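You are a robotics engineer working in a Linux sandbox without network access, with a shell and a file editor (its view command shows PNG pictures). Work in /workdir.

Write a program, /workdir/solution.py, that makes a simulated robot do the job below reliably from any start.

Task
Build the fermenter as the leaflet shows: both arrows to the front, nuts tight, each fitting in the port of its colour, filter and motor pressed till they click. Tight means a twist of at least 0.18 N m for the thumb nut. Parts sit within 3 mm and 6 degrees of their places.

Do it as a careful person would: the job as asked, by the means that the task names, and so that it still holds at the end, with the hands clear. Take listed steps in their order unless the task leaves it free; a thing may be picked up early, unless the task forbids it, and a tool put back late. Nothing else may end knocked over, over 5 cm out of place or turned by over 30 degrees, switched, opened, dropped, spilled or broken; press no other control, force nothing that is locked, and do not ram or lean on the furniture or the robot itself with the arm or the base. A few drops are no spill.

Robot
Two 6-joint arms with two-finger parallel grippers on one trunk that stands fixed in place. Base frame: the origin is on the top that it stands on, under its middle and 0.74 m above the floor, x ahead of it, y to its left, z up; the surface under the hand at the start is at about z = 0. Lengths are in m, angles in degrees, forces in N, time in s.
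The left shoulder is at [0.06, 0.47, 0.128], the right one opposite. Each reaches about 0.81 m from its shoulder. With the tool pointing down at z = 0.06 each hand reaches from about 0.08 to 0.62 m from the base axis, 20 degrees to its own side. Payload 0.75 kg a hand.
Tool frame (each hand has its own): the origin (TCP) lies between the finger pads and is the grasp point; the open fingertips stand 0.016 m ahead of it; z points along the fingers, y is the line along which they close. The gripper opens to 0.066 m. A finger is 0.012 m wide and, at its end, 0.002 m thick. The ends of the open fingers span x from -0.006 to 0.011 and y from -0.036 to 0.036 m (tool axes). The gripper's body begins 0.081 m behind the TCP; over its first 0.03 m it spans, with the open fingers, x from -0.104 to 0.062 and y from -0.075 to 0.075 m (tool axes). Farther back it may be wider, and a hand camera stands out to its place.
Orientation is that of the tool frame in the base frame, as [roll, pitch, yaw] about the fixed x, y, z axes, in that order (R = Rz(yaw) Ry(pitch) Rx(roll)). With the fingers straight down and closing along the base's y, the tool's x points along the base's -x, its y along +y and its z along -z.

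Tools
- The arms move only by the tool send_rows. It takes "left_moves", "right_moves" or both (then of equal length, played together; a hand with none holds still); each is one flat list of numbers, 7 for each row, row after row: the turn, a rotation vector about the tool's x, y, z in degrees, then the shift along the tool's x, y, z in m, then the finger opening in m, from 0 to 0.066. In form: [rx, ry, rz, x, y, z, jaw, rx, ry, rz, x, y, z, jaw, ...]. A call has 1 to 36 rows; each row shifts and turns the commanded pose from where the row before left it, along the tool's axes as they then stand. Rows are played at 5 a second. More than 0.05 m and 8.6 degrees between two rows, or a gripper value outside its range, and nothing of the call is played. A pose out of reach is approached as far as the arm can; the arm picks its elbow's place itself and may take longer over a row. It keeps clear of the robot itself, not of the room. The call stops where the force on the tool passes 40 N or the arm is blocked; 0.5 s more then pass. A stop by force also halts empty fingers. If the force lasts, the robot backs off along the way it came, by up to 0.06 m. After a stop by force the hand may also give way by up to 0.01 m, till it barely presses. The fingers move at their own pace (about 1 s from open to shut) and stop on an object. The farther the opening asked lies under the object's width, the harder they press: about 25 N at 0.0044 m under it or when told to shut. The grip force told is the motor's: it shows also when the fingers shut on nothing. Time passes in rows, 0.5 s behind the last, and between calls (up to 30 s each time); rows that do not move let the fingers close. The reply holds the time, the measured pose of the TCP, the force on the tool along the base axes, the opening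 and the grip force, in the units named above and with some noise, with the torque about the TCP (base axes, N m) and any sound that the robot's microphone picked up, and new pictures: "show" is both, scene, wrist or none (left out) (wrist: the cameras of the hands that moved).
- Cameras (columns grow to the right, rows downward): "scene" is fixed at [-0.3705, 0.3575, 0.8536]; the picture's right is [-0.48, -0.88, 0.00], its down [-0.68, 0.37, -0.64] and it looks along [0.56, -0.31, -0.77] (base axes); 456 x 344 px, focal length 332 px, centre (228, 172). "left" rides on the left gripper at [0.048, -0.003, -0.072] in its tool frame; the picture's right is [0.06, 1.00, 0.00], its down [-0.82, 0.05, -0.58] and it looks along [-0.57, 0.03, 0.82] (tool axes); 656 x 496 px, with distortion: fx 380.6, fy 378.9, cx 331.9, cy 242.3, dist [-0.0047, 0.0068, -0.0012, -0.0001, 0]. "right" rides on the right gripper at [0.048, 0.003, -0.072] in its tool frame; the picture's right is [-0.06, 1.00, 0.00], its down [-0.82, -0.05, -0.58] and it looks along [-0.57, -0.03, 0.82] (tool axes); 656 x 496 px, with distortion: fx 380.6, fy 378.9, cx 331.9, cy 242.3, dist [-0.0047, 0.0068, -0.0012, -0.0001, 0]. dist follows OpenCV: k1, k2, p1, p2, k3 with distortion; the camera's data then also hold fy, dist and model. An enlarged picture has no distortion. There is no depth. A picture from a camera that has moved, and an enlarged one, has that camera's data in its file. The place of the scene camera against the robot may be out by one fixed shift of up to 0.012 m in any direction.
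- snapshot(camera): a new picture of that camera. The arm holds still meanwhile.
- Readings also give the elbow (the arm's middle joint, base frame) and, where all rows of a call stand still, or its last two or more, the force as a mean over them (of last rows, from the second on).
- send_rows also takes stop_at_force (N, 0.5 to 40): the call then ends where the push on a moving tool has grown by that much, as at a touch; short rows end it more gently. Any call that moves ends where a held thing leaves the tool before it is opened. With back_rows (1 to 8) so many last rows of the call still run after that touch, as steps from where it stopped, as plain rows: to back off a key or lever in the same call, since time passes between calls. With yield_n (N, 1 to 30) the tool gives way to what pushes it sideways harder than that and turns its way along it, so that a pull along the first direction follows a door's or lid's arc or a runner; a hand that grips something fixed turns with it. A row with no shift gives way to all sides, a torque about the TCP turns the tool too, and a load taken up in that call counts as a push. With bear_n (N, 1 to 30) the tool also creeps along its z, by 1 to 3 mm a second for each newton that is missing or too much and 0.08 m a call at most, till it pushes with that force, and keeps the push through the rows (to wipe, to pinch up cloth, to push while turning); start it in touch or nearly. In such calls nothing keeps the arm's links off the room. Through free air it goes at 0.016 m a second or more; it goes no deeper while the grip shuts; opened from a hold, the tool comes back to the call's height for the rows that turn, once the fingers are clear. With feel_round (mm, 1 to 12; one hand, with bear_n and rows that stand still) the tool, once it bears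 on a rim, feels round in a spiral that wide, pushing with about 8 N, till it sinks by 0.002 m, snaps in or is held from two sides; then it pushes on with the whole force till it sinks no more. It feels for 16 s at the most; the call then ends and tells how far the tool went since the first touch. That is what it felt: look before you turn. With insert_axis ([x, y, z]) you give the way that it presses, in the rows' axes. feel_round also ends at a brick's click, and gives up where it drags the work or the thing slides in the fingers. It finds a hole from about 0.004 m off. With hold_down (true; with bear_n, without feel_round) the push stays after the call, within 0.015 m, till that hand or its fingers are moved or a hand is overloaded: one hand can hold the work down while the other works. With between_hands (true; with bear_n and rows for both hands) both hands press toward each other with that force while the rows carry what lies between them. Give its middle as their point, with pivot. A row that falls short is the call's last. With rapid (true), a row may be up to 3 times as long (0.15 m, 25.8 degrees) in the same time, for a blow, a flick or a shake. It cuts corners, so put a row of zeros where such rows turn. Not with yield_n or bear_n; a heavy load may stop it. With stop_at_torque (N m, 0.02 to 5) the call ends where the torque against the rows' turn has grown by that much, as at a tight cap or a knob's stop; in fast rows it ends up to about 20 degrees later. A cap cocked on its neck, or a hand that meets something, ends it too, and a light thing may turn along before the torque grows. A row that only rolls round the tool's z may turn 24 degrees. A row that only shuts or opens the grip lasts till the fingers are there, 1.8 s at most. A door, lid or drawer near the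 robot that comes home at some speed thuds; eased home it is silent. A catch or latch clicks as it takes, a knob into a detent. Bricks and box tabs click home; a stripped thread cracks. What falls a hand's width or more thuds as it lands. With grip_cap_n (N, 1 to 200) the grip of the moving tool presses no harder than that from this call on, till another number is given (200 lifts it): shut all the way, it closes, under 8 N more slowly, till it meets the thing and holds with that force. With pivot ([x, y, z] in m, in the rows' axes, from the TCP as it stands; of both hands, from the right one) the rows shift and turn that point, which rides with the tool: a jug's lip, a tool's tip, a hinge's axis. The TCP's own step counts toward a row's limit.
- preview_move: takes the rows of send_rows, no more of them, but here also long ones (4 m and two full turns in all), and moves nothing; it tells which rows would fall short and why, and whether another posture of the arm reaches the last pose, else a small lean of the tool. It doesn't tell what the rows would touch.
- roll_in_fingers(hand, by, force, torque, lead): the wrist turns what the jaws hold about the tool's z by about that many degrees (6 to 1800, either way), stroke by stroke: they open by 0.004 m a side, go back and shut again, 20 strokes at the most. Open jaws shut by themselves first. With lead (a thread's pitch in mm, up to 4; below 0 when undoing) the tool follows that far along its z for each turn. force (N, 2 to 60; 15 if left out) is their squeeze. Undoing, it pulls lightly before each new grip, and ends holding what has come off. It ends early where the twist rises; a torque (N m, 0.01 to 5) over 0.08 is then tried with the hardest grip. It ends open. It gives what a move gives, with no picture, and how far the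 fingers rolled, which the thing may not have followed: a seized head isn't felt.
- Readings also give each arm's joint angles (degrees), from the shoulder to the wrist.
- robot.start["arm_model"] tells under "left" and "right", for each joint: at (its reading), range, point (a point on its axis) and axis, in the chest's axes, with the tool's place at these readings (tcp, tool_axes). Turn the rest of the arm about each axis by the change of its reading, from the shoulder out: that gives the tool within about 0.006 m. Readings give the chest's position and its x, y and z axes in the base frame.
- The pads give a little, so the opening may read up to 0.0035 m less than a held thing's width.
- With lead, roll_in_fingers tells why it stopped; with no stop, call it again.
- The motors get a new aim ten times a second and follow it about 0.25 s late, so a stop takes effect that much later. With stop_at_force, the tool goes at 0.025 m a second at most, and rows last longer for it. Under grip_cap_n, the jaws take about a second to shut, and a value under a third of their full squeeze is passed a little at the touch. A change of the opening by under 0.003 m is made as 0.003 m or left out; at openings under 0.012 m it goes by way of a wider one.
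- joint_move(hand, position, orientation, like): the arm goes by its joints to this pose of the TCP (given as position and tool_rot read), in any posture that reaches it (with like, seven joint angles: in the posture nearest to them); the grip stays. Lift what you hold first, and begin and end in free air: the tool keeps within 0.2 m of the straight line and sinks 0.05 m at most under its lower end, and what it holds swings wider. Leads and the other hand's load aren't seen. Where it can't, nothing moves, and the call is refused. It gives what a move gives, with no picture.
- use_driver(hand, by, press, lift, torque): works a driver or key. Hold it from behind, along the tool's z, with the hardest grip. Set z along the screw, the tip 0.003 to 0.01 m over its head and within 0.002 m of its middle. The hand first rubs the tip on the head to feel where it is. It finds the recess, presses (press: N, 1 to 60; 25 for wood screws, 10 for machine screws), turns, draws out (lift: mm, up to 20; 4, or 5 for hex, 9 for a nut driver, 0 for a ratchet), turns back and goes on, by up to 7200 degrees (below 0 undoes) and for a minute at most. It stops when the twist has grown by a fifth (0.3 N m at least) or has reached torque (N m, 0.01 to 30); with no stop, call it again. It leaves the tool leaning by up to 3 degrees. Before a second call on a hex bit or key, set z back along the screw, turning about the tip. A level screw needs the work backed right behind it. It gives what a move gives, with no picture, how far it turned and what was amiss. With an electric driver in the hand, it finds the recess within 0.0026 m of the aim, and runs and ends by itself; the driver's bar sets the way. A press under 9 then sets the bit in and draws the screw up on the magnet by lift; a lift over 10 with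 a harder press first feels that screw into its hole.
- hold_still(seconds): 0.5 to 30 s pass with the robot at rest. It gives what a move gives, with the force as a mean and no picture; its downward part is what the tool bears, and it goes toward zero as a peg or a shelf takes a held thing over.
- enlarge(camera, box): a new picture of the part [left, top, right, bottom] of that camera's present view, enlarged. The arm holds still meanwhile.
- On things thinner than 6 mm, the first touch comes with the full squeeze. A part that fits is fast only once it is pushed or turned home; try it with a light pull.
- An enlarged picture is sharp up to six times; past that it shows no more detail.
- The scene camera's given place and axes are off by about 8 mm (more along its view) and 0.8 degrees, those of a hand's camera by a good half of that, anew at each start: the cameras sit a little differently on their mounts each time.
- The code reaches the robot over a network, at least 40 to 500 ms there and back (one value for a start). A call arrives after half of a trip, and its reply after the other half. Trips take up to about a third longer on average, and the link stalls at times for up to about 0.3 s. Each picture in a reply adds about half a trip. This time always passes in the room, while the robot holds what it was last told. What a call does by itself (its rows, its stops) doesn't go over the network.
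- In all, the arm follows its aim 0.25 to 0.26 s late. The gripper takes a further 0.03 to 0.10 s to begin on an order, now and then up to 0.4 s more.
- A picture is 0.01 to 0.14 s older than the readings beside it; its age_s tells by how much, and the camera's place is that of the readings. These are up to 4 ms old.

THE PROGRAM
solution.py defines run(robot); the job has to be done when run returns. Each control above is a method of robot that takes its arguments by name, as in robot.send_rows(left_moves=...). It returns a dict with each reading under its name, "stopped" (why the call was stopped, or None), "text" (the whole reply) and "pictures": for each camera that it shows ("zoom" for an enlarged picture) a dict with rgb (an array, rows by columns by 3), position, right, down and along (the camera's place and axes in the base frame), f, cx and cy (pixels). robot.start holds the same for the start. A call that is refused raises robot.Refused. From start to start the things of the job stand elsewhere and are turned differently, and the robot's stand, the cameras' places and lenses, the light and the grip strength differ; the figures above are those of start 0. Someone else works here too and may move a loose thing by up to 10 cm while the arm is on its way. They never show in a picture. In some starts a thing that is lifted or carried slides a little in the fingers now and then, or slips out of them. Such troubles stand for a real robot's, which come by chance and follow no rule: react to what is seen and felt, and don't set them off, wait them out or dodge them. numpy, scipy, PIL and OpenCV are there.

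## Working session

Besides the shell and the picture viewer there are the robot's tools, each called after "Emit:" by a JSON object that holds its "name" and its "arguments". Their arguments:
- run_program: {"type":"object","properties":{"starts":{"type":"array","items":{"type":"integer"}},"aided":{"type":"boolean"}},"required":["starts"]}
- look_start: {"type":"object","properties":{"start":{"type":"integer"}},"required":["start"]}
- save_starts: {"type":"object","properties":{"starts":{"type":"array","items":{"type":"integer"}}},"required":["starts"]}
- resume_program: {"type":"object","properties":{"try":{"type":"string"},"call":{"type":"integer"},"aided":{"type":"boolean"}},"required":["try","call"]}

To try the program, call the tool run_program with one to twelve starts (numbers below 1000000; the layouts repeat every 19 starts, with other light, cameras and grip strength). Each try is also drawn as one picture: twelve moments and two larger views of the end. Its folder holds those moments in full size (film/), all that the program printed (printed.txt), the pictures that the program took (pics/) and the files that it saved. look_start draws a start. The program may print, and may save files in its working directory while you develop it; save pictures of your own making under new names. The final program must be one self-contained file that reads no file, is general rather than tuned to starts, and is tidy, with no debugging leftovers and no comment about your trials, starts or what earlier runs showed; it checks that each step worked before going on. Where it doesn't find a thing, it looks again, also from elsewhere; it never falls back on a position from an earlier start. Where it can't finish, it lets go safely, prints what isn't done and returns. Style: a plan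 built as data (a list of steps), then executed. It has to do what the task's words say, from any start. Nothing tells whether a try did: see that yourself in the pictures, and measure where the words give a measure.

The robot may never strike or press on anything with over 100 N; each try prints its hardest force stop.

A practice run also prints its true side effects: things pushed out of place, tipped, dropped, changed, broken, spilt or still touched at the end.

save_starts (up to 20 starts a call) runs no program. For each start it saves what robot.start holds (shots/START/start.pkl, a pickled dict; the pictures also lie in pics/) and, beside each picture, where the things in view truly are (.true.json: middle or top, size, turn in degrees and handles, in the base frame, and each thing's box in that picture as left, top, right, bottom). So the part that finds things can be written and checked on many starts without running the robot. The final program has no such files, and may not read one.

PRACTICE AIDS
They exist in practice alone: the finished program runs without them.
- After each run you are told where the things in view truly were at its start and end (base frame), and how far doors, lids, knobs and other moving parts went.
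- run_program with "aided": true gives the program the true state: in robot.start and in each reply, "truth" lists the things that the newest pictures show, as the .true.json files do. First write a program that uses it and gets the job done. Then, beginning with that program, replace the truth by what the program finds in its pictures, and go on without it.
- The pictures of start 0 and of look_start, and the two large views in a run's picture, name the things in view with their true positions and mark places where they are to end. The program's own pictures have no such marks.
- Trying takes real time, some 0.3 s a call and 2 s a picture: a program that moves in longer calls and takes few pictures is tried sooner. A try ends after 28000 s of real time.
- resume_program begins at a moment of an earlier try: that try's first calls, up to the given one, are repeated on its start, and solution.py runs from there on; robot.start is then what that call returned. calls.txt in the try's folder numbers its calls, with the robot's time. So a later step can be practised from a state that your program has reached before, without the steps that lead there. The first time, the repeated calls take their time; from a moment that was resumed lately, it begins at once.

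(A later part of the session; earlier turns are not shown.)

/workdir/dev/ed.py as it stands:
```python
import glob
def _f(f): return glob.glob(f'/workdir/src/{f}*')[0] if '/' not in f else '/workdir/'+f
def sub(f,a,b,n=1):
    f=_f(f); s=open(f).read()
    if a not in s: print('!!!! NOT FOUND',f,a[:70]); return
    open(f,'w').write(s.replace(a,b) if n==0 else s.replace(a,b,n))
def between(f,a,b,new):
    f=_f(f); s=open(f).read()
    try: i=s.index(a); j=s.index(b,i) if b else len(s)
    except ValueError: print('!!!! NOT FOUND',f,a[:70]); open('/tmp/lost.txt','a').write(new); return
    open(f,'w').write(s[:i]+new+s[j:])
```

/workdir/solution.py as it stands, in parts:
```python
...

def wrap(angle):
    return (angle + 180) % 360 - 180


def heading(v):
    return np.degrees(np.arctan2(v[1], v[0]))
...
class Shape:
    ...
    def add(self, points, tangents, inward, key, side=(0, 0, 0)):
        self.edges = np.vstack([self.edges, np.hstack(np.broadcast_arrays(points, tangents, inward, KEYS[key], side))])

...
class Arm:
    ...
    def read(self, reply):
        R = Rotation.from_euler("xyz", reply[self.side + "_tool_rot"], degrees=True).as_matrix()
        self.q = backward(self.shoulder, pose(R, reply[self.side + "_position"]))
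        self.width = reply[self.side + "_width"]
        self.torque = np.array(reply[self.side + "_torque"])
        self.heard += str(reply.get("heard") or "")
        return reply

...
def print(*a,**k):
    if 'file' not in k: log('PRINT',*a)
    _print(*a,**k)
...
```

```bash
cd /workdir && cat src/60_bench.py src/63_seed.py src/65_find.py
```

```text
# ------------------------------------------------- the bench: seeing and moving


def raised(shoulder, q):
    """Postures that hold the hand higher than the posture q does."""
    T, outward = forward(shoulder, q), rz(q[0])[:, 0]
    poses = [shift(*(up * Z + out * outward)) @ T
             for up in (0.03, 0.07, 0.13, 0.22) for out in (0, -0.05, -0.13, 0.05)]
    lifted = [q - (0, angle, 0, 0, 0, 0) for angle in (5, 12, 20, 35, 50)]
    return [p for p in [*backward(shoulder, np.array(poses)), *lifted] if np.all((p > JOINT_LOW) & (p < JOINT_HIGH))]


def open_path(lengths, clear):
    """The shortest path from node 0 to node 1 whose every leg is clear, if one is found."""
    for _ in range(300):
        total, onward = shortest_path(lengths, indices=1, return_predecessors=True)
        if np.isinf(total[0]):
            break
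        path = [0]
        while path[-1] != 1:
            path.append(onward[path[-1]])
        blocked = next((leg for leg in zip(path, path[1:]) if not clear(*leg)), None)
        if not blocked:
            return path
        lengths[blocked] = lengths[blocked[::-1]] = np.inf
    return None


class Bench:
    """Both arms, and what they know of the things on the table."""

    def __init__(self, robot):
        self.robot, self.things, self.last_seen = robot, inventory(), {}
        self.stock = [self.things[name] for name in SLOTS]  # the fittings that are still in the holder
        self.built = [self.things["stand"]]
        self.arms = [Arm(robot, side) for side in ("left", "right")]
        self.calibration = Calibration([arm.model for arm in self.arms])
        self.fixtures = fixtures([arm.shoulder for arm in self.arms])

    def partner(self, arm):
        return self.arms[1 - self.arms.index(arm)]

    def restock(self, parts):
        self.stock, self.things["holder"].shape = parts, holder_shape([part.name for part in parts])

    def slot(self, part):
        return self.things["holder"].T @ shift(*SLOTS[part.name], HOLDER_TOP)

    def room(self, points, ignore):
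        """How far points are from everything but the things to ignore."""
        return np.min([thing.bulk.distance(apply(inv(thing.T), points))
                       for thing in [*self.things.values(), *self.fixtures]
                       if thing.T is not None and not thing.lost and thing not in ignore], 0)

    # Seeing

    def look(self, arm, around=None, span=0.09):
        """A hand's picture; given a point, enlarged to what lies within span of it."""
        if around is None:
            view = View(self.robot.snapshot(camera=arm.side)["pictures"][arm.side])
        else:
            point, lens = apply(inv(arm.model.camera(arm.q)[0]), around), arm.first_view
            half = np.clip(span * lens.K[0, 0] / point[2] / lens.size[1], 0.1, 0.5) * lens.size
            middle = np.clip(lens.project(point), half, lens.size - half)
            box = np.r_[middle - half, middle + half].astype(int).tolist()
            view = View(self.robot.enlarge(camera=arm.side, box=box)["pictures"]["zoom"])
        view.arm, view.width = arm, arm.width
        view.q = backward(arm.shoulder, view.told @ inv(arm.model.nominal_mount))
        return self.placed(view)

    def placed(self, view):
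        """Brings a view's place and blind spots in line with what is now known of its arm."""
        view.place = view.arm.model.camera(view.q)[0]
        view.blind = finger_mask(view, view.arm.model.mount(), view.width)
        return view

    def screen(self, view, wanted):
        """Tells a view of all that may hide a wanted thing."""
        other, seen = self.partner(view.arm), [wanted] + self.stock * (wanted.name == "holder")
        solids = [(thing.bulk, thing.T) for thing in self.things.values() if thing not in seen and thing.T is not None]
        solids += [(arm.part.bulk, arm.tool() @ arm.held) for arm in self.arms if arm.part and arm.part not in seen]
        solids.append((hand_solid(other.width), other.tool()))
        view.screens = [(solid, inv(T) @ view.place) for solid, T in solids]

    def learn_fingers(self, arm, views):
        """Finds where a hand's camera sits against its fingers."""
        guess, doubt, fits = inv(arm.model.nominal_mount), spread(1, 0.008), []
        for view in views:
            view.blind[:], view.screens, shape = False, [], finger_shape(view.width)
            for depth in (-0.012, 0, 0.012):
                rough = match(view, shape, [shift(z=depth) @ guess], doubt, 60, 2)
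                fits.append(refine(view, shape, guess, doubt, rough.T, (16, 12, 8, 8, 6, 4, 3, 2, 1.4, 1, 1)))
        best = max(fits, key=lambda fit: fit.merit)
        if not best.good(0.6):
            raise Trouble(f"the {arm.side} fingers are not to be made out")
        self.calibration.add_fingers(arm.model, best)

    def fit(self, view, thing, guesses, aside, yaw=1.0, up=0.0007, lean=0.3, reach=None):
        """Fits a thing that is at one of the guessed poses, give or take so many metres and degrees."""
        self.screen(view, thing)
        middle = shift(*np.mean(guesses, 0)[:3] @ (0, 0, thing.top / 2, 1))
        doubt = self.calibration.doubt(view.arm.model, view.q)
        doubt += carry(middle, spread(np.array([lean, lean, yaw]), np.array([aside, aside, up])))
        far = 2.5 * np.sqrt(np.linalg.eigvalsh(carry(inv(middle), doubt)[3:, 3:])[-1])
        reach = reach or np.clip(far * view.K[0, 0] / norm((middle - view.place)[:3, 3]), 6, 60)
        return match(view, thing.shape, inv(view.place) @ np.array(guesses), carry(inv(view.place), doubt), reach)

    def note(self, view, thing, fit, landmark=False):
        """Takes a fit as a thing's place; a landmark also corrects the arms, and so all that they have seen."""
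        thing.lost, self.last_seen[thing] = False, (view.arm.model, view.q, fit.T)
        if landmark:
            thing.mark = self.calibration.add_sighting(view.arm.model, view.q, thing.mark, fit)
        for other in self.last_seen if landmark else [thing]:
            model, q, T = self.last_seen[other]
            self.set_down(other, model.camera(q)[0] @ T)

    def set_down(self, thing, T):
        """Gives a thing a new place, and takes along what is joined to it."""
        before, thing.T = thing.T, thing.levelled(T)
        for part in set(self.built) - {thing} if thing in self.built else ():
            part.T = thing.T @ inv(before) @ part.T
        for part in self.stock if thing.name == "holder" else ():
            part.lost, part.T = False, self.slot(part)

    def check(self, view, thing, aside):
        """Measures a thing anew that should be within so many metres of its place."""
        fit = self.fit(view, thing, [thing.T], aside, 400 * aside)
        if not fit.good(0.7):
            guesses = [pose(rz(yaw) @ thing.T[:3, :3], thing.T[:3, 3]) for yaw in range(-9, 10, 3)]
            wider = self.fit(view, thing, guesses, 0.01, 3)
            fit = wider if wider.good(0.6) and wider.merit > 1.5 * fit.merit else fit
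        if fit.refuted():
            thing.lost = True
            thing.not_at += [thing.T] * (thing.name in COLOURS)
            raise Trouble(f"the {thing.name} is not where it was")
        if fit.good(0.5, len(thing.shape.edges) / 6):
            self.note(view, thing, fit)

    # Moving

    def carried(self, width, part, held):
        """The balls of a hand, with those of a part that has the pose held in it."""
        if part is None:
            return hand_balls(width)
        balls = part.bulk.balls()
        return np.vstack([hand_balls(width), np.c_[apply(held, balls[:, :3]), balls[:, 3]]])

    def clearance(self, arm, postures, carried, ignore=(), partner_at=()):
        """The least gap to anything, and to the other arm in some postures, for each posture."""
        centres, radii = arm_balls(arm.shoulder, postures + np.degrees(arm.model.errors[:6]), carried)
        centres = apply(arm.model.base(), centres)
        gaps = centres[..., 2].copy()
        for thing in [*self.things.values(), *self.fixtures]:
            if thing.T is not None and thing not in ignore:
                first = 10 if thing.name == "foot" else 0
                distance = thing.bulk.distance(apply(inv(thing.T), centres[:, first:]))
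                gaps[:, first:] = np.minimum(gaps[:, first:], distance)
        for q in partner_at:
            others, sizes = arm_balls(self.partner(arm).shoulder, q[None], ROUGH_HAND)
            gaps = np.minimum(gaps, (norm(centres[:, :, None] - others[0], axis=-1) - sizes - 0.02).min(-1))
        return (gaps - radii).min(1)

    def strain(self, arm, poses, carried, ignore=(), partner_at=(), least=0.001):
        """How ill each tool pose suits an arm: infinite where it can't be taken."""
        q = arm.model.joints(poses)
        slack = np.minimum(q - JOINT_LOW, JOINT_HIGH - q).min(1)
        able = slack > 0
        for *point, distance in OFF_SHOULDER:
            able &= norm((poses @ (*point, 1))[:, :2] - arm.shoulder[:2], axis=1) > distance
        cost = np.full(len(q), np.inf)
        if able.any():
            q, gap = q[able], self.clearance(arm, q[able], carried, ignore, partner_at)
            cost[able] = np.where(gap < least, np.inf, 0.006 / np.clip(gap, 0.001, 0.02))
            cost[able] += 6 / np.clip(slack[able] + 3, 3, 20) + (q[:, 3] / 50) ** 2 + (q[:, 5] / 150) ** 2
            cost[able] += sum(20 * (norm(q - balk, axis=1) < 25) for balk in arm.balks)
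        return cost

    def route(self, arm, goal):
        """Corner postures of a clear way to the posture goal."""
        carried, other = self.carried(max(arm.width, arm.jaw), arm.part, arm.held), [self.partner(arm).q]
        nodes = np.array([arm.q, goal, *raised(arm.shoulder, arm.q), *raised(arm.shoulder, goal)])
        lengths = norm((nodes[:, None] - nodes) * (1, 1.2, 0.8, 0.5, 0.5, 0.3), axis=-1)
        end_gaps = self.clearance(arm, nodes[:2], carried, (), other) - 0.0015
        end_points = forward(arm.shoulder, nodes[:2])[:, :3, 3]

        @cache
        def clear(a, b, margin, ramp):
            way = np.linspace(nodes[a], nodes[b], 2 + int(lengths[a, b] / 1.5))
            gone = norm(forward(arm.shoulder, way)[:, None, :3, 3] - end_points, axis=-1)
            needed = np.minimum(margin, (end_gaps + ramp * gone).min(1))
            return np.all(self.clearance(arm, way, carried, (), other) >= needed)

        for rule in ((0.025, 0.3), (0.015, 0.1), (0.005, 0.0)):
            path = open_path(lengths + 15, lambda a, b: clear(a, b, *rule))
            if path:
                return nodes[path[1:]]
        raise Trouble(f"the {arm.side} arm has no clear way")

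    def travel(self, arm, T):
        """Brings the tool to a pose by a way that keeps clear of everything."""
        start, postures = arm.q, []
        for corner in self.route(arm, arm.model.joints(T)):
            steps = steps_between(forward(arm.shoulder, np.linspace(start, corner, 11)))
            count = 10 * max(norm(steps[:, :3], axis=1).max() / 4.8, norm(steps[:, 3:], axis=1).max() / 0.025)
            postures += list(start + np.outer(eased(int(np.ceil(count))), corner - start))
            start = corner
        arm.aim, arm.sag = arm.aim - arm.sag + arm.SAG, arm.SAG
        arm.follow(postures + [start])

    def lookout(self, arm, inward, reach=0.19):
        """A pose high over the table, turned so many degrees toward the other arm."""
        turn = rz(-inward * np.sign(arm.shoulder[1]))
        return pose(turn @ ry(190), arm.shoulder + turn @ (reach, 0, 0.19))

    def park(self, arm):
        home = self.lookout(arm, 0) @ pose(ry(-10))
        if norm(arm.tool()[:3, 3] - home[:3, 3]) > 0.06:
            self.travel(arm, home)

    def viewpoint(self, arm, point, distance, avoid=()):
        """A tool pose from which the camera sees a point, from another side than the poses in avoid."""
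        aim = arm.model.mount() @ pose(rx(8)) @ shift(z=distance)
        poses = np.array([pose(rz(spin) @ ry(180 - tilt), point) @ shift(*-aim[:3, 3])
                          for spin in range(0, 360, 15) for tilt in (-20, -10, 0, 10, 20, 30)])
        cost = self.strain(arm, poses, hand_balls(OPEN), least=0.02) + 4 * (1 + poses[:, 2, 2])
        for other in avoid:
            cost += 0.1 / (0.01 + norm(poses[:, :3, 0] - other[:3, 0], axis=1) ** 2 / 4)
        if np.isinf(cost.min()):
            raise Trouble(f"the {arm.side} hand has no place to look from")
        return poses[np.argmin(cost)]

    def watchpoint(self, arm, point, along, partner_at):
        """A tool pose from which the camera sees a point from the side, best along a given line."""
        aims = [apply(arm.model.mount() @ pose(rx(-10)), distance * Z) for distance in (0.25, 0.31, 0.38)]
        poses = np.array([pose(rz(spin) @ ry(180 - tilt), point) @ shift(*-aim)
                          for spin in range(0, 360, 10) for tilt in (5, 15, 25) for aim in aims])
        sight = unit((poses @ arm.model.mount())[:, :3, 3] - point)
        cost = self.strain(arm, poses, hand_balls(OPEN), (), partner_at, 0.03) + 4 * (1 - (sight @ along) ** 2)
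        cost += 2 * norm(poses[:, :3, 3] - point, axis=1) + norm(poses - arm.tool(), axis=(1, 2)) / 2
        return poses[np.argmin(cost)] if np.isfinite(cost.min()) else None


# ------------------------------------------------------------ finding things

CELL = 0.002
TABLE = np.stack(np.meshgrid(np.arange(-0.14, 0.6, CELL), np.arange(-0.7, 0.7, CELL), 0), -1)[:, :, 0]


def plan_view(view, z):
    """A picture's colours on a grid over the table at height z, and which cells it shows."""
    points = apply(inv(view.place), TABLE + z * Z)
    pixels = view.project(points)
    shown = view.shows(pixels) & (points[..., 2] > 0.02) & (points[..., 2] < 0.75)
    return cv2.remap(view.lab, pixels.astype(np.float32), None, cv2.INTER_LINEAR), shown


def peaks(score, z, least, count):
    cells = np.argwhere((score >= cv2.dilate(score, np.ones((13, 13)))) & (score > least))
    return [TABLE[i, j] + z * Z for i, j in sorted(cells, key=lambda cell: -score[tuple(cell)])[:count]]


def rings(view, z, radii):
    """The likeliest middles of level circles of these radii at height z."""
    lab, shown = plan_view(view, z)
    light = cv2.GaussianBlur(lab[..., 0], (0, 0), 0.7)
    slope = (cv2.Sobel(light, -1, 1, 0) + 1j * cv2.Sobel(light, -1, 0, 1)) / 8
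    edges = slope ** 2 / (np.abs(slope) ** 2 + 1.5 ** 2) * cv2.erode(shown.astype(np.uint8), np.ones((5, 5)))
    line = CELL * np.arange(-35, 36)
    out = line + 1j * line[:, None]
    band = sum(np.exp(-0.5 * ((np.abs(out) - radius) / 0.0025) ** 2) for radius in radii)
    ring = band * np.exp(2j * np.angle(out)) / band.sum()
    return peaks(cv2.filter2D(edges.real, -1, ring.real) + cv2.filter2D(edges.imag, -1, ring.imag), z, 0.15, 3)


def corners(view, z):
    """Poses at the ends of long level edges: x runs along the edge, y points to its brighter side."""
    lines = cv2.createLineSegmentDetector().detect((2.55 * view.lab[..., 0]).astype(np.uint8))[0]
    for ends in np.reshape([] if lines is None else lines, (-1, 2, 2)):
        a, b = view.ground(ends, z)
        if norm(ends[0] - ends[1]) > 50 and view.shows(ends.mean(0)) and 0.06 < norm(b - a) < 0.5:
            yield pose(rz(heading(b - a)), a), pose(rz(heading(b - a)), b)


def spun(rest, tag, point, yaws):
    """A resting pose at each yaw, with its point tag always over the given point."""
    return np.array([pose(rz(yaw), point * (1, 1, 0)) @ shift(*-apply(rest, tag)[:2]) @ rest for yaw in yaws])


def by_colour(view, rest, tags):
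    """Groups of poses that bring most of a resting thing's tags (colour: point) onto patches of their colours."""
    z = np.mean(apply(rest, list(tags.values()))[:, 2])
    yaws = range(0, 360, 6) if apply(rest, [*tags.values(), Z])[:, :2].any() else [0]
    lab, shown = plan_view(view, z)
    tint, patches = lab - np.median(view.lab[~view.blind][::50], axis=0), []
    for colour in tags:
        key = np.float32(KEYS[colour])
        along = tint @ key
        purity = np.maximum(along - norm((tint - along[..., None] * key)[..., 1:], axis=-1), 0) * shown
        patches.append(cv2.GaussianBlur(purity, (0, 0), 4) - cv2.blur(purity, (41, 41)))
    for tag, patch in zip(tags.values(), patches):
        for point in filter(view.sees, peaks(patch, z, 2, 8)):
            poses = spun(rest, tag, point, yaws)
            cells = [((poses @ (*other, 1))[:, 1::-1] - TABLE[0, 0, 1::-1]).T / CELL for other in tags.values()]
            agreeing = sum(map_coordinates(other, at, order=0) > 2 for other, at in zip(patches, cells))
            if agreeing.max() > len(tags) / 2:
                yield poses[agreeing == agreeing.max()]


class Finder(Bench):
    """Finds the things on the table, and calibrates the arms on them."""

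    SWEEPS = [(0.19, (15, 45, 75, 100)), (0.31, (85, 60, 35, 10)), (0.15, (-25, 20, 65, 110))]  # reach and turns

    def sweep(self, arm, reach, turns):
        self.park(self.partner(arm))
        arm.jaw = OPEN
        for inward in turns:
            self.travel(arm, self.lookout(arm, inward, reach))
            yield self.look(arm)

    def guesses(self, view, thing):
        """Groups of poses that a thing may have, going by one feature of a picture each."""
        name = thing.name
        if name == "leaflet":
            return [[end @ shift(x, 0.1, -0.007)
                     for ends in corners(view, 0.007) for end, x in zip(ends, (0.21, -0.21))]]
        if name == "stand":
            return [spun(pose(), RIM * Z, point, range(0, 180, 6)) for point in rings(view, RIM, (0.06, 0.049))]
        if name == "shaft":
            return [[shift(*point[:2])] for point in rings(view, 0.004, (0.047, 0.040))]
        if name == "holder":
            tags = {COLOURS[part.name]: (*SLOTS[part.name], HOLDER_TOP + 0.02) for part in self.stock}
            return by_colour(view, pose(), tags) if tags else []
        if name == "plate":
            tags = {colour: (*at, PLATE_TOP) for colour, at in PORTS.items() if colour != "dark"}
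            return by_colour(view, shift(z=RIM * (thing in self.built)), tags)
        levels = [0] if thing.T is None else [0, STAND_BASE, HOLDER_TOP, RIM + PLATE_TOP]
        tag, no_shelves = 0.85 * thing.hold * Z, [thing, self.things["leaflet"], *self.fixtures]
        groups = [poses for level in levels for rest in thing.attitudes
                  for poses in by_colour(view, shift(z=level) @ rest, {COLOURS[name]: tag})
                  if not level or self.room(np.r_[apply(poses[0], tag)[:2], level - 0.002], no_shelves) < 0.005]
        return groups + [[self.slot(thing)]] if name in SLOTS else groups

    def spot(self, view, thing):
        """Searches a whole picture for a thing."""
        self.screen(self.placed(view), thing)
        joined = self.built if thing in self.built else [thing]
        fits = [self.fit(view, thing, poses, 0.006, 6, reach=6) for poses in self.guesses(view, thing) if len(poses)]
        fits = [fit for fit in fits if self.room(apply(view.place @ fit.T, 0.005 * Z), joined) > 0.002]
        fits = [fit for fit in fits if fit.good(0.8)
                or all(norm((view.place @ fit.T - T)[:3, 3]) > 0.015 for T in thing.not_at)]
        best = max(fits, key=lambda fit: fit.merit, default=Fit(pose()))
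        if thing.name == "stand" and best.good():
            both_ways = [view.place @ best.T @ pose(rz(yaw)) for yaw in (0, 180)]
            best = max((self.fit(view, thing, [T], 0.001, reach=1) for T in both_ways), key=lambda fit: fit.merit)
        return best

    def locate(self, views, thing, landmark=False):
        """Notes a thing from the view that shows it best; tells whether any does."""
        view, fit = max(((view, self.spot(view, thing)) for view in views), key=lambda pair: pair[1].merit)
        found = fit.good(0.6, 110 if landmark or thing.name == "leaflet" else 45)
        found = found or thing.name in SLOTS and fit.good(0.8, 25)
        if found:
            self.note(view, thing, fit, landmark)
        return found

    def sight_landmark(self, arm, thing):
        """Looks at a thing from two sides, which tells the arm's errors."""
        self.park(self.partner(arm))
        used, sightings = [], 0
        while sightings < 2 and len(used) < 4:
            used.append(self.viewpoint(arm, apply(thing.T, 0.7 * thing.top * Z), 0.2 + 0.5 * thing.top, used))
            self.travel(arm, used[-1])
            sightings += self.locate([self.look(arm)], thing, landmark=True)
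        if not sightings:
            thing.lost = True
            raise Trouble(f"the {thing.name} is not where it seemed to be")

    def survey(self):
        """Finds every thing, and what is wrong with the arms' readings."""
        landmarks = [self.things[name] for name in ("plate", "holder", "stand")]
        others = [thing for thing in self.things.values() if thing not in landmarks + self.stock]
        for reach, turns in self.SWEEPS:
            views = []
            for arm in self.arms:
                views += self.sweep(arm, reach, turns)
                self.learn_fingers(arm, views[-3::2])
                for thing in landmarks:
                    self.locate(views[-len(turns):], thing, landmark=True)
            for thing in others:
                if thing.T is None:
                    self.locate(views, thing)
            missing = [thing.name for thing in landmarks + others if thing.T is None]
            if not missing:
                break
        if set(missing) - {"leaflet"}:
            raise Trouble("not found: " + ", ".join(missing))
        (left, right), (plate, holder, stand) = self.arms, landmarks
        for arm, thing in ((right, stand), (right, holder), (left, plate), (left, stand)):
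            self.sight_landmark(arm, thing)

    def search_views(self, thing):
        """Pictures of where a thing last was, then of the whole table."""
        near = thing.T[:3, 3] * (1, 1, 0)
        arms = sorted(self.arms, key=lambda arm: norm(arm.shoulder - near))
        turn = -np.sign(arms[0].shoulder[1]) * heading(near - arms[0].shoulder)
        yield from self.sweep(arms[0], np.clip(norm((near - arms[0].shoulder)[:2]) - 0.06, 0.15, 0.36), [turn])
        for reach, turns in self.SWEEPS:
            for arm in arms:
                yield from self.sweep(arm, reach, turns)

    def find(self, thing):
        if not any(self.locate([view], thing) for view in self.search_views(thing)):
            raise Trouble(f"the {thing.name} is nowhere to be seen")
```

```bash
cd /workdir && cat src/70_job.py src/80_plan.py
```

```text
# ---------------------------------------------------------------- the skills

FINGERTIP = np.array([0.004, 0, 0.016])
SLIDE = spread(np.array([0.5, 3, 0.5]), np.array([0.003, 0.0007, 0.003]))  # of a part between the pads
REGRIP = 8  # what one more move of a part costs, in the measure of an arm's strain
TIGHT = 0.24  # N m as read at the wrist: 0.18, with room for the friction and the noise in that reading
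WELL_TIGHT = 0.36  # what is aimed at, if the fingers hold that long


class Seat(NamedTuple):
    """Where a part belongs on its host, or where it can rest on the bare table."""

    host: str
    T: np.ndarray  # the part's pose in the host's frame
    mouths: tuple = ()  # the heights over that pose at which the part enters something
    proud: float = 0.0  # how far it stands out until it is screwed or pressed home
    keyed: bool = False  # whether its turn about its axis matters
    watched: bool = False  # whether the other hand looks on from the side

    def over(self):
        """The height from which a part is let down into the seat."""
        return max(self.mouths, default=0.01) + 0.02


class Builder(Finder):
    """The steps of the build."""

    def seat_pose(self, seat, height=0.0):
        return shift(z=height) @ (self.things[seat.host].T if seat.host else pose()) @ seat.T

    # Choosing a way

    def grip_costs(self, arm, part, T, rise, play):
        """The strain of each grip on a part at T, with so much play between the open fingers."""
        grips, hand = part.grips().reshape(-1, 4, 4), hand_balls(2 * part.radius + play)
        own = hand[:, :3] @ np.swapaxes(grips[:, :3, :3], 1, 2) + grips[:, None, :3, 3]
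        cost = np.where((part.bulk.distance(own) - hand[:, 3]).min(1) > 0.001, 20 * (T @ grips)[:, 2, 1] ** 2, np.inf)
        for poses, share in ((T @ grips, 1), (T @ grips @ part.short(), 0.5), (shift(z=rise) @ T @ grips, 0.5)):
            able = np.isfinite(cost)
            if able.any():
                cost[able] += share * self.strain(arm, poses[able], hand, [part])
        return cost.reshape(len(TILTS), len(SPINS))

    def rests(self, part):
        """Seats in which a part can be left for a while: its slot in the holder, and free places on the table."""
        seats, keyed = [], part.name == "plate"
        if part.name in SLOTS:
            seats.append(Seat("holder", shift(*SLOTS[part.name], HOLDER_TOP), (max(-part.tip, 0.009),), watched=True))
        attitudes = [pose(rz(yaw)) @ rest for rest in part.attitudes if not 0.2 < abs(rest[2, 2]) < 1
                     for yaw in range(0, 360, 45 if keyed or rest[2, 2] < 1 else 360)]
        spots = np.mgrid[0.04:0.33:0.02, -0.5:0.51:0.02, 0:1].reshape(3, -1).T
        room = np.minimum(self.room(spots + 0.01 * Z, [part]), 0.13)
        for arm in self.arms:
            spot = spots[np.argmax(room - 0.3 * np.abs(norm(spots - arm.shoulder, axis=1) - 0.35))]
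            seats += [Seat("", shift(*spot) @ attitude, keyed=keyed) for attitude in attitudes]
        return seats

    def best_way(self, part, seat):
        """The arm, grip and stop of a part's first move; it is laid down and taken anew where one grip won't do."""
        for stops in ([seat], [*self.rests(part), seat]):
            take = [self.grip_costs(arm, part, part.T, 0.04 - part.tip * part.T[2, 2], 0.016) for arm in self.arms]
            costs = np.array([take] + [[self.grip_costs(arm, part, self.seat_pose(stop, stop.proud), stop.over(),
                                                        0.008 if stop is seat else 0.016) for arm in self.arms]
                                       for stop in stops])
            costs[-1] = 1.5 * costs[-1] + (TILTS[:, None] / 15) ** 2
            shared = costs if seat.keyed else costs.min(-1, keepdims=True)
            moves = (shared[:, None] + shared).min((2, 3, 4)) + REGRIP
            total = moves[0, 1:] + shortest_path(moves, indices=len(stops))[1:]
            if total.min() < 3 * REGRIP:
                break
        if np.isinf(total.min()):
            raise Trouble(f"no grip suits the {part.name}")
        side, tilt, spin = np.unravel_index(np.argmin(costs[0] + shared[1 + np.argmin(total)]), costs[0].shape)
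        return self.arms[side], part.grips()[tilt, spin], stops[np.argmin(total)]

    # Taking

    def sight(self, arm, part):
        """Measures a loose part from close by."""
        view = self.look(arm)
        self.check(view, self.things["holder"] if part in self.stock else part, 0.005)
        if part in self.stock:
            fit = self.fit(view, part, [part.T], 0.001)
            if fit.good():
                self.note(view, part, fit)

    def pick(self, arm, part, take):
        self.park(self.partner(arm))
        arm.jaw = OPEN
        short = part.short()
        looks = np.array([shift(z=up) @ part.T @ take @ shift(0.015, 0, -back)
                          for back, up in ((0.075, 0), (0.055, 0), (0.04, 0.03), (0, 0.07))])
        fine = np.isfinite(self.strain(arm, looks, hand_balls(OPEN), least=0.005))
        self.travel(arm, looks[fine][0] if fine.any() else part.T @ take @ short)
        self.sight(arm, part)
        arm.line(part.T @ take @ short)
        self.sight(arm, part)
        arm.jaw = 2 * part.radius + 0.016
        arm.settle(part.T @ take @ short, PAD, 0.0015)
        arm.line(part.T @ take, 0.006)
        arm.settle(part.T @ take, PAD)
        arm.grip(0, grip_cap_n=200)
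        if abs(arm.width + 0.001 - 2 * part.radius) > 0.004:
            part.lost = True
            raise Trouble(f"the fingers missed the {part.name}")
        rise = 0.04 - part.tip * part.T[2, 2]
        arm.part, arm.held, part.T = part, inv(arm.tool()) @ part.T, None
        self.restock([other for other in self.stock if other is not part])
        arm.move(rise * Z, 0.008)

    # Putting

    def post_watcher(self, arm, part, seat, poses):
        """Sends the other hand to where it sees a part in its seat, clear of the given poses of this one."""
        other, postures = self.partner(arm), [arm.q, *arm.model.joints(np.array(poses))]
        T = self.watchpoint(other, self.seat_pose(seat, max(part.hold, 0.04))[:3, 3], poses[0][:3, 1], postures)
        if T is not None:
            other.jaw = OPEN
            self.travel(other, T)

    def side_view(self, arm, seat, height):
        """The other hand's picture of a seat and of so much above it, placed by the host in it."""
        host, middle = self.things[seat.host], self.seat_pose(seat, (height - seat.T[2, 3]) / 2)[:3, 3]
        view = self.look(self.partner(arm), middle, 0.085)
        fit = self.fit(view, host, [host.T], 0.0015, 0.3, 0.0015, 0.1)
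        if fit.good(0.4, 60):
            view.place = host.T @ inv(fit.T)
        elif fit.refuted():
            self.check(view, host, 0.002)
        return view

    def fit_in_hand(self, view, arm):
        """Finds how the part sits between the pads, where it may have slid, swung or turned."""
        pads, held = inv(view.place) @ arm.tool() @ shift(*PAD), shift(*-PAD) @ arm.held
        reach = min(0.008 * view.K[0, 0] / norm(pads[:3, 3]), 40)
        doubt = carry(pads, SLIDE) + carry(pads @ held, spread(3 * Z, 0))
        yaws = range(-18, 19, 6) if arm.part.name == "plate" else [0]
        self.screen(view, arm.part)
        fit = match(view, arm.part.shape, [pads @ held], doubt, reach)
        if not fit.good(0.75):
            swung = [pads @ pose(ry(angle)) @ held @ pose(rz(yaw)) for angle in range(-15, 16, 3) for yaw in yaws]
            other = match(view, arm.part.shape, swung, doubt, reach)
            fit = other if other.merit > 1.3 * fit.merit else fit
        if fit.good() or fit.good(0.75, 10):
            arm.held = shift(*PAD) @ inv(pads) @ fit.T
        return fit

    def measure(self, arm, seat, from_side):
        """Finds the host under the hand, and the part in it."""
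        view, held = self.look(arm), arm.held
        if seat.host:
            self.check(view, self.things[seat.host], 0.001)
        if seat.watched:
            side = self.side_view(arm, seat, seat.over() + arm.part.hold)
            if from_side:
                self.fit_in_hand(side, arm)
        if arm.held is held:
            self.fit_in_hand(view, arm)

    def lower(self, arm, goal, mouths, proud):
        """Lowers the part through each mouth till it rests; tells whether it got there."""
        T, tip = goal @ inv(arm.held), apply(arm.held, arm.part.tip * Z)

        def height():
            return -arm.miss(T, tip)[2]

        def sinks_under(limit, aim):
            for _ in range(2):
                if height() > limit:
                    arm.move(arm.miss(T, tip) + aim * Z, 0.003, free=False)
            return height() <= limit

        for mouth in mouths:
            arm.line(shift(z=min(mouth + 0.012, height())) @ T, 0.006)
            arm.settle(shift(z=mouth + 0.005) @ T, tip, 0.0005)
            if not sinks_under(max(mouth - 0.005, (mouth + proud) / 2), mouth - 0.008):
                return False
            if norm(arm.miss(T, tip)[:2]) > 0.0035:
                return False
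        if height() > proud + 0.012:
            arm.line(shift(z=proud + 0.002) @ T, 0.008, free=False)
        sinks_under(proud + 0.0015, proud - 0.002)
        for force in (5, 8, 10, 12, 14):
            arm.press(force, tip)
            if height() < proud + 0.0025:
                return True
        return False

    def insert(self, arm, seat):
        poses = [self.seat_pose(seat, height) @ inv(arm.held) for height in (seat.over(), 0)]
        self.park(self.partner(arm))
        self.travel(arm, poses[0])
        if seat.watched:
            self.post_watcher(arm, arm.part, seat, poses)
        for k in range(10):
            self.measure(arm, seat, from_side=k % 2 or not seat.keyed)
            spiral = shift(*rz(137 * k) @ X * 0.0005 * np.sqrt(k))
            if self.lower(arm, spiral @ self.seat_pose(seat), seat.mouths, seat.proud) or not seat.host:
                return
            arm.line(self.seat_pose(seat, seat.over()) @ inv(arm.held), 0.008)
        raise Trouble(f"the {arm.part.name} does not go into its seat")

    def release(self, arm):
        part = arm.part
        arm.relax()
        arm.part, part.T = None, part.levelled(arm.tool() @ arm.held)
        arm.grip(2 * part.radius + 0.009)
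        arm.move((part.top - part.hold + 0.035) * Z, 0.008)
        arm.grip(OPEN)

    def put(self, arm, seats):
        """Leaves the part in that one of some seats, and turned that way, which suits the arm best."""
        choices, hand = [], hand_balls(2 * arm.part.radius + 0.008)
        for seat in seats:
            helds = np.array([arm.held @ pose(rz(spin)) for spin in ([0] if seat.keyed else SPINS)])
            cost = sum(self.strain(arm, self.seat_pose(seat, height) @ inv(helds), hand, [arm.part], least=-0.002)
                       for height in (seat.proud, seat.over()))
            cost += 20 * (self.seat_pose(seat) @ inv(helds))[:, 2, 1] ** 2
            choices.append((cost.min(), seat, helds[np.argmin(cost)]))
        cost, seat, arm.held = min(choices, key=lambda choice: choice[0])
        if np.isinf(cost):
            raise Trouble(f"the {arm.side} arm cannot put the {arm.part.name} down")
        arm.heard = ""
        self.insert(arm, seat)
        self.release(arm)

    def confirm(self, arm, part, seat, height):
        """Sees that a part stands in its seat, and no more than so high over it."""
        view = self.side_view(arm, seat, part.top) if seat.watched else self.look(arm)
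        if not seat.watched:
            self.check(view, self.things[seat.host], 0.001)
        part.T = self.seat_pose(seat, height)
        fit = self.fit(view, part, [part.T], 0.001, 1, 0.003, 1)
        if fit.refuted():
            part.lost, self.built = True, [other for other in self.built if other is not part]
            raise Trouble(f"the {part.name} is not in its seat")
        if fit.good(0.7) and (view.place @ fit.T - part.T)[2, 3] > 0.003:
            part.T = part.levelled(view.place @ fit.T)
            raise Trouble(f"the {part.name} stands too high")

    def place(self, part, seat):
        """Brings a part into its seat, unless it is there."""
        if part in self.built:
            return
        for _ in range(5):
            arm, take, stop = self.best_way(part, seat)
            self.pick(arm, part, take)
            self.put(arm, [stop])
            if stop is seat:
                part.clicked = "snap" in arm.heard
                self.confirm(arm, part, seat, seat.proud)
                self.built.append(part)
                return
        raise Trouble(f"the {part.name} gets no nearer to its seat")

    # Making fast

    def upright_poses(self, arm, point, on_tool):
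        """Poses with the fingers straight down and on_tool at a point, for each roll of the wrist."""
        T = pose(rz(heading(point - arm.shoulder)) @ ry(180), point)
        return np.array([T @ pose(rz(roll)) @ shift(*-on_tool) for roll in range(-150, 151, 10)])

    def best_stroke(self, nut, point):
        """The arm, first pose and angle of the longest clear turn of the wrist about a nut."""
        strokes = []
        for arm in self.arms:
            poses = self.upright_poses(arm, point, PAD)
            cost = np.r_[self.strain(arm, poses, hand_balls(0.038), [nut], least=0.003), np.inf]
            for first in np.flatnonzero(np.isfinite(cost)):
                count = np.argmin(np.isfinite(cost[first:]))
                strokes.append((count - 4 * cost[first:first + count].mean(), arm, poses[first], 10 * (count - 1)))
        if not strokes:
            raise Trouble(f"no hand gets at the {nut.name}")
        return max(strokes, key=lambda stroke: stroke[0])[1:]

    def wring(self, arm):
        """Turns on in small steps till the nut is well tight or the fingers slip; gives the greatest twist."""
        start, twists, greatest = arm.tool()[:3, 3], [0, 0], 0
        while len(twists) < 20 and np.mean(twists[-2:]) < WELL_TIGHT:
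            arm.roll(3)
            twists.append(-arm.torque @ forward(arm.shoulder, arm.q)[:3, 2])
            greatest = max(greatest, np.mean(twists[-2:]))
            if norm(arm.tool()[:3, 3] - start) > 0.0025 or greatest > max(TIGHT, twists[-1] + 0.09):
                break
        return greatest

    def tighten(self, nut, seat):
        """Runs a nut down with a light grip, then tightens it with a hard one."""
        self.place(nut, seat)
        arm, T, angle = self.best_stroke(nut, self.seat_pose(seat, nut.hold - 0.001)[:3, 3])
        self.park(self.partner(arm))
        arm.jaw = OPEN
        self.travel(arm, shift(z=0.035) @ T @ pose(rz(angle / 2)))
        self.check(self.look(arm), self.things[seat.host], 0.001)
        T = shift(*(self.seat_pose(seat)[:3, 3] - apply(T, PAD))[:2]) @ T
        arm.roll(-angle / 2)
        arm.jaw, snug, tight, twists = 0.038, False, False, [0]
        for _ in range(10 + int(2500 / angle)):
            grip = T @ shift(-0.0015, 0, 0.001) if snug else T
            arm.line(grip, 0.006)
            arm.settle(grip, PAD, 0.001)
            arm.grip(0, grip_cap_n=200 if snug else 15)
            if arm.width < 1.7 * nut.radius:
                break
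            if snug:
                twists.append(self.wring(arm))
                snug = twists[-1] > 0.1 or max(twists) > 0.18
                tight = twists[-1] > WELL_TIGHT or sum(twist > TIGHT for twist in twists) > 2
            else:
                snug = arm.roll(angle, stop_at_torque=0.09)["stopped"] or norm(arm.miss(T, PAD)) > 0.006
            arm.relax()
            arm.grip(0.038, grip_cap_n=200)
            if tight:
                break
            arm.settle(shift(*arm.miss(T, PAD)) @ arm.tool(), PAD, 0.0025)
            arm.roll(arm.model.joints(T)[5] - arm.q[5])
        arm.move(0.04 * Z, 0.008)
        arm.grip(OPEN)
        self.confirm(arm, nut, seat, 0 if tight else seat.proud)
        if not tight:
            raise Trouble(f"the {nut.name} does not get tight")

    def click(self, part, seat):
        """Presses on a part's top with the fingertips, harder and harder, till it clicks."""
        self.place(part, seat)
        if part.clicked:
            return
        face, width = (FILTER_TOP, 0.014) if part.name == "filter" else (MOTOR_TOP, 0.021)
        point, choices = self.seat_pose(seat, seat.proud + face)[:3, 3], []
        for arm in self.arms:
            poses = self.upright_poses(arm, point, FINGERTIP)
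            cost = sum(self.strain(arm, shift(z=z) @ poses, hand_balls(width), [part]) for z in (-0.003, 0.03))
            choices.append((cost.min(), arm, poses[np.argmin(cost)]))
        _, arm, T = min(choices, key=lambda choice: choice[0])
        self.park(self.partner(arm))
        arm.jaw, arm.heard = width, ""
        self.travel(arm, shift(z=0.03) @ T)
        self.post_watcher(arm, part, seat, [T])
        arm.settle(shift(z=0.016) @ T, FINGERTIP)
        arm.line(T, 0.005, free=False)
        for force in range(6, 39, 4):
            if arm.press(force, FINGERTIP)["stopped"] or "snap" in arm.heard:
                break
        arm.press(0, FINGERTIP)
        arm.move(0.045 * Z, 0.008)
        part.clicked = "snap" in arm.heard
        self.confirm(arm, part, seat, 0 if part.clicked else seat.proud)
        if not part.clicked:
            raise Trouble(f"the {part.name} did not click")

    def free_hands(self):
        """Lays down what the hands hold, and lifts them clear."""
        for arm in self.arms:
            if arm.part:
                self.put(arm, self.rests(arm.part))
            elif arm.tool()[2, 3] < 0.25:
                arm.grip(arm.width + 0.012, grip_cap_n=200)
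                with suppress(Trouble):
                    arm.move(0.05 * Z, 0.008)

    def recover(self):
        self.free_hands()
        for thing in self.things.values():
            if thing.lost and thing.T is not None:
                self.find(thing)

    def stand_back(self):
        self.free_hands()
        for arm in self.arms:
            self.park(arm)

    def let_go(self):
        """Lets down whatever a hand still holds till it touches, leaves it there and stands back."""
        for arm in self.arms:
            before = np.inf
            while arm.part and arm.tool()[2, 3] < before - 0.003:
                before = arm.tool()[2, 3]
                arm.move(-0.008 * Z, free=False)
            if arm.part:
                self.release(arm)
        self.stand_back()


# ------------------------------------------------------------------ the plan

SEATS = {
    "shaft": Seat("stand", shift(z=VESSEL_FLOOR), (RIM - VESSEL_FLOOR,), watched=True),
    "plate": Seat("stand", shift(z=RIM), (VESSEL_FLOOR + SHAFT_TOP - RIM, STUD_TOP - RIM), keyed=True, watched=True),
    **{nut: Seat("plate", shift(x, 0, PLATE_TOP), (STUD_TOP - RIM - PLATE_TOP,), proud=0.006)
       for nut, x in zip(NUTS, (-STUD_OUT, STUD_OUT))},
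    **{name: Seat("plate", shift(*PORTS[COLOURS[name]], PLATE_TOP), (length,), watched=True)
       for name, (length, _) in RODS.items()},
    "filter": Seat("plate", shift(*PORTS["green"], PLATE_TOP + CAP_TOP), (0.010,), proud=0.002, watched=True),
    "motor": Seat("plate", shift(z=BOSS_TOP - 0.010), (0.048, 0.010), proud=0.002, watched=True),
}

PLAN = [
    ("survey", None),
    ("place", "shaft"),
    ("place", "plate"),
    ("place", "first nut"),
    ("tighten", "first nut"),
    ("place", "second nut"),
    ("tighten", "second nut"),
    ("place", "red"),
    ("place", "blue"),
    ("place", "yellow"),
    ("place", "green"),
    ("place", "condenser"),
    ("place", "filter"),
    ("click", "filter"),
    ("place", "motor"),
    ("click", "motor"),
    ("stand_back", None),
]


def perform(builder, skill, name):
    """Tries one step of the plan until it has worked, a few times at most."""
    for attempt in range(5):
        try:
            if attempt:
                builder.recover()
            getattr(builder, skill)(*((builder.things[name], SEATS[name]) if name else ()))
            return True
        except (Trouble, builder.robot.Refused) as trouble:
            print(f"{skill} {name or ''}: {trouble}")
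    return False


def run(robot):
    builder = Builder(robot)
    for index, step in enumerate(PLAN):
        if not perform(builder, *step):
            if not perform(builder, "stand_back", None):
                perform(builder, "let_go", None)
            print("Not done:", ", ".join(f"{skill} {name}" for skill, name in PLAN[index:] if name))
            return
    print("The fermenter is built.")
```

```bash
cd /workdir && python dev/brief.py 039 "JAM|<<" 700 | grep -v "^==" | cut -c1-700; python dev/margins.py 039 | tail -40; cat dev/margins.py
```

```text
625 stand_back None: <<627 The fermenter is built.>>
92 place first nut: p/l/10 l.fir 81/84(3,1,1) l.fir 74/84(3,1,1) l.pla 210/219(4,1,1) l.HAND 55/57(5,1,0)........JAM@112 l.pla 206/217(4,1,1) l.HAND 52/57(5,1,0).....pIN l.pla 374/389(4,1,1) l.fir 72/78(4,1,1)
620 stand_back None: <<622 The fermenter is built.>>
197 place second nut: p/l/30 l.sec 59/86(-6,2,0) l.sec 63/86(-5,2,0) l.sec 82/93(-5,2,1) l.pla 78/91(-5,2,0) l.HAND 50/71(-4,2,1)[0,2,0,-2,2,2]....JAM@211 l.pla 98/111(-4,2,0) l.HAND 55/70(-5,2,0)....pIN l.pla 220/255(-4,2,0) l.sec 82/84(-4,2,0)
492 place motor: T/r/50 r.mot 23/157(30,97,0) r.mot 16/148(26,107,0) <<496 the motor is not where it was>> loc(-4,1,-1) p/r/40 r.mot 145/154(-4,1,-1) r.mot 142/148(-3,2,-1) r.pla 15/33(-5,1,0) r.pla 6/30(-25,12,0) l.pla 152/157(-4,1,1) l.HAND 80/112(-4,1,-1)............pIN l.pla 139/147(-4,2,1) l.mot 86/111(-5,1,-1)
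546 stand_back None: <<548 The fermenter is built.>>
646 stand_back None: <<648 The fermenter is built.>>
559 stand_back None: <<561 The fermenter is built.>>
87 place first nut: p/l/0 l.fir 60/79(11,0,-1) l.fir 66/78(11,0,0) l.pla 143/144(13,0,0) l.HAND 50/56(12,0,1).......JAM@108 l.pla 130/134(13,0,1) l.HAND 53/56(12,0,0)....pIN l.pla 297/314(13,0,0) l.fir 68/77(12,0,0)
470 place filter: p/r/-20 r.hol 207/232(12,-2,0) r.fil 66/66(13,-1,0) r.hol 193/213(12,-2,0) r.fil 65/65(13,-1,0) r.pla 55/61(13,0,1) l.pla 139/141(12,-1,0) l.HAND 23/24(12,-1,0)............JAM@503 r.pla 54/60(13,-1,1) l.pla 139/140(12,-1,0) l.HAND 21/24(13,0,0)...pIN l.pla 136/139(12,-1,0) l.fil 79/80(15,1,2)
593 stand_back None: <<595 The fermenter is built.>>
590 stand_back None: <<592 The fermenter is built.>>
37 place shaft: s/r/0 r.sha 135/160(6,4,-1) r.sha 113/136(6,4,-1) r.sta 54/62(5,3,0) l.sta 150/201(6,2,1) l.HAND 94/116(6,2,1)..............pppppJAM@76 r.sta 55/69(5,3,0) l.sta 149/199(6,2,1) l.HAND 101/115(7,3,0)[0,0,0,0,0,8]............pIN l.sta 224/296(5,2,1) l.sha 18/20(5,3,0)
231 place second nut: p/l/30 l.sec 70/88(2,3,0) l.sec 5/95(74,-38,0) l.sec 5/94(74,-39,0) <<235 the second nut is not where it was>> loc(1,4,0) p/l/30 l.sec 80/87(1,4,0) l.sec 88/94(2,3,2) l.pla 91/100(5,3,1) l.HAND 62/73(5,3,2).......pIN l.pla 213/254(4,3,1) l.sec 82/84(5,3,3)
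645 stand_back None: <<647 The fermenter is built.>>
556 stand_back None: <<558 The fermenter is built.>>
214 place second nut: p/l/30 l.sec 59/89(-1,1,0) l.sec 61/89(-1,1,0) l.sec 80/99(-1,1,2) l.pla 124/142(-3,0,1) l.HAND 59/72(-3,0,1)....JAM@232 l.pla 109/123(-3,0,1) l.HAND 53/70(-3,0,0)[0,0,0,-2,0,-1]...........JAM@245 l.pla 101/118(-3,0,2) l.HAND 59/70(-3,0,1).....pIN l.pla 276/306(-3,0,1) l.sec 82/84(-3,0,0)
692 stand_back None: <<694 The fermenter is built.>>
615 stand_back None: <<617 The fermenter is built.>>
102 place first nut: p/l/0 l.fir 58/78(0,-3,-1) l.fir 6/78(-50,5,0) l.fir 3/77(-58,-6,0) <<107 the first nut is not where it was>> loc(0,-3,0) p/l/0 l.fir 67/78(0,-2,1) l.fir 67/77(0,-2,1) l.pla 145/155(-3,-3,0) l.HAND 53/56(-3,-3,0)....JAM@125 l.pla 143/152(-3,-3,0) l.HAND 53/56(-3,-3,0)....pIN l.pla 355/374(-4,-3,0) l.fir 66/77(-3,-2,0)
665 stand_back None: <<667 The fermenter is built.>>
('blue', 'place/conf') 12 med 0.92 0.78 29/37@039:80#382 0.86 31/36@039:82#396
('blue', 'place/sight') 24 med 1.00 1.00 35/35@039:81#359 1.00 36/36@039:81#357
('condenser', 'place/conf') 12 med 0.90 0.85 28/33@039:84#447 0.88 28/32@039:76#520
('condenser', 'place/sight') 24 med 0.89 0.65 30/46@039:79#514 0.65 30/46@039:79#516
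('filter', 'click/conf') 12 med 0.86 0.77 55/71@039:81#528 0.80 57/71@039:84#489
('filter', 'place/conf') 12 med 0.95 0.86 70/81@039:79#570 0.92 76/83@039:83#562
('filter', 'place/sight') 24 med 0.97 0.77 51/66@039:76#523 0.92 61/66@039:82#480
('green', 'place/conf') 11 med 0.92 0.83 30/36@039:78#419 0.89 31/35@039:80#431
('green', 'place/sight') 24 med 1.00 0.94 32/34@039:84#399 0.95 38/40@039:78#397
('holder', 'place/sight') 144 med 0.90 0.69 78/113@039:85#567 0.70 76/109@039:77#486
('motor', 'click/conf') 12 med 0.68 0.60 92/154@039:80#559 0.60 93/154@039:88#665
('motor', 'place/conf') 12 med 0.74 0.67 93/139@039:88#653 0.68 94/138@039:77#607
('motor', 'place/sight') 48 med 0.81 0.68 93/136@039:77#556 0.72 109/152@039:84#513
('nut', 'place/conf') 24 med 0.91 0.81 62/77@039:80#111 0.82 65/79@039:76#126
('nut', 'place/sight') 50 med 0.85 0.66 59/89@039:85#216 0.69 59/86@039:78#199
('nut', 'tighten/conf') 24 med 0.85 0.78 60/77@039:86#190 0.78 62/79@039:82#209
('plate', 'click/conf') 24 med 0.93 0.85 157/184@039:81#528 0.89 163/184@039:86#540
('plate', 'place/conf') 120 med 0.93 0.83 145/174@039:81#580 0.84 213/254@039:83#265
('plate', 'place/meas') 199 med 0.94 0.45 15/33@039:78#514 0.65 35/54@039:79#616
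('plate', 'place/sight') 24 med 0.98 0.93 333/357@039:88#77 0.93 342/366@039:81#65
('plate', 'tighten/conf') 24 med 0.92 0.85 53/62@039:88#256 0.86 116/135@039:81#201
('plate', 'tighten/sight') 24 med 0.94 0.84 278/330@039:81#228 0.85 252/296@039:77#234
('red', 'place/conf') 12 med 0.89 0.59 20/34@039:80#357 0.74 25/34@039:78#333
('red', 'place/sight') 24 med 1.00 0.93 37/40@039:77#357 0.95 37/39@039:88#400
('shaft', 'place/conf') 12 med 0.90 0.75 15/20@039:82#64 0.75 15/20@039:88#72
('shaft', 'place/sight') 24 med 0.84 0.69 113/163@039:84#37 0.70 114/162@039:81#37
('stand', 'place/conf') 24 med 0.76 0.68 64/94@039:81#87 0.70 205/294@039:76#64
('stand', 'place/meas') 32 med 0.75 0.64 174/273@039:80#75 0.65 196/301@039:83#111
('yellow', 'place/conf') 12 med 0.97 0.88 23/26@039:84#394 0.88 23/26@039:86#436
('yellow', 'place/sight') 24 med 1.00 1.00 35/35@039:81#389 1.00 35/35@039:84#369
import glob,re,sys,collections
import numpy as np
S=collections.defaultdict(list)
for f in sorted(sum([glob.glob(f'/workdir/runs/{p}*/log.txt') for p in sys.argv[1].split(',')],[])):
    best={}; step=''; txt=open(f).read(); bad={int(x) for x in re.findall(r'(\d+) PRINT.*(?:not where|not in its)',txt)}
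    phase='sight'
    for l in txt.split('\n'):
        if ' STEP ' in l: step=l.split('STEP ')[1].split(' t=')[0].replace('first ','').replace('second ',''); phase='sight'
        if ' closed ' in l: phase='meas'
        if ' way ' in l: phase='sight'
        if 'lowered True' in l or ' roll ' in l or ' press ' in l: phase='conf'
        m=re.match(r'(\d+)\s+fit (.) (.*?) (\d+)/(\d+)',l)
        if m and int(m[1]) not in bad:
            k=(m[1],m[3]); h,c=int(m[4]),int(m[5])
            if k not in best or (h/max(c,1)>=0.6 and h>=25 and h**3/max(c,1)**2>1.5*best[k][0]**3/max(best[k][1],1)**2): best[k]=(h,c,step.split()[0]+'/'+phase)
    for (n,name),(h,c,st) in best.items():
        if c>=20: S[(name.split()[-1],st)].append((h/c,f'{h}/{c}@{f.split("/")[-2].replace("_start",":")}#{n}'))
for k,v in sorted(S.items()):
    v.sort(); print(k,len(v),f'med {v[len(v)//2][0]:.2f}',*[f'{s:.2f} {t}' for s,t in v[:2]])
```

```bash
cd /workdir && cat src/*.py > solution.py && python -c "
import ast,sys,re
src=open('solution.py').read()
t=ast.parse(src)
names=set()
for n in ast.walk(t):
    if isinstance(n,(ast.FunctionDef,ast.ClassDef)): names.add(n.name)
    elif isinstance(n,ast.Name) and isinstance(n.ctx,ast.Store): names.add(n.id)
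    elif isinstance(n,ast.Attribute) and isinstance(n.ctx,ast.Store): names.add(n.attr)
    elif isinstance(n,ast.alias): names.add(n.asname or n.name)
    elif isinstance(n,ast.arg): names.add(n.arg)
for n in sorted(names):
    if len(re.findall(r'\b'+re.escape(n)+r'\b',src))<2: print('unused',n)
print(max(map(len,src.splitlines())), len(src.splitlines()))
" ; grep -n -i "truth\|open(\|start [0-9]\|trial\|debug" solution.py
```

```text
unused run
unused wrap
119 1824
```

```bash
cd /workdir && grep -n "wrap" dev/*.py | head; python - <<'E'
exec(open('/workdir/dev/ed.py').read())
sub('10','''def wrap(angle):
    return (angle + 180) % 360 - 180


''','')
E
grep -q "wrap(" dev/dbg.py && sed -i '1i def wrap(angle):\n    return (angle + 180) % 360 - 180\n' dev/dbg.py; cat src/*.py > solution.py && python -c "import solution; print('ok')"; head -20 dev/dbg.py
```

```text
dev/f1.py:12:                T=v.place@f.T; return any(norm(apply(T,th.top/2*Z)[:2]-t['centre'][:2])<0.06 and (name in('shaft',*NUTS) or abs(wrap((heading(T[:3,2 if name=='motor' else 0])-t['yaw'])*(2 if name=='stand' else 1)))<20) for t in ts)
ok


# ================================================================== DEV ONLY
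import pickle, time, traceback, os
np.set_printoptions(linewidth=200, suppress=True)
class Spy:
    def __init__(s, robot):
        s._r = robot; s.start = robot.start; s.Refused = robot.Refused; s.n = 0; s.last_truth=[]; s.t=0; s.force={}
        s.f = open('calls.log', 'a'); s.eat(robot.start)
    def eat(s, r):
        if r.get('truth') is not None: s.last_truth = r['truth']
        s.t=r.get('time_s',s.t)
        for side in ('left','right'): s.force[side]=r.get(side+'_contact_force',s.force.get(side))
    def __getattr__(s, name):
        if name.startswith('__'): raise AttributeError(name)
        def f(**k):
            r = getattr(s._r, name)(**k); s.n += 1; s.eat(r)
            kk = {a: (len(b) // 7 if a.endswith('_moves') else b) for a, b in k.items()}
            side = k.get('hand') or k.get('camera') or ('left' if 'left_moves' in k else 'right')
            extra = [l for l in r['text'].split('\n') if not l.startswith(('left', 'right', 'chest', 'time_s','taken','stops so far')) and l.strip()]
```

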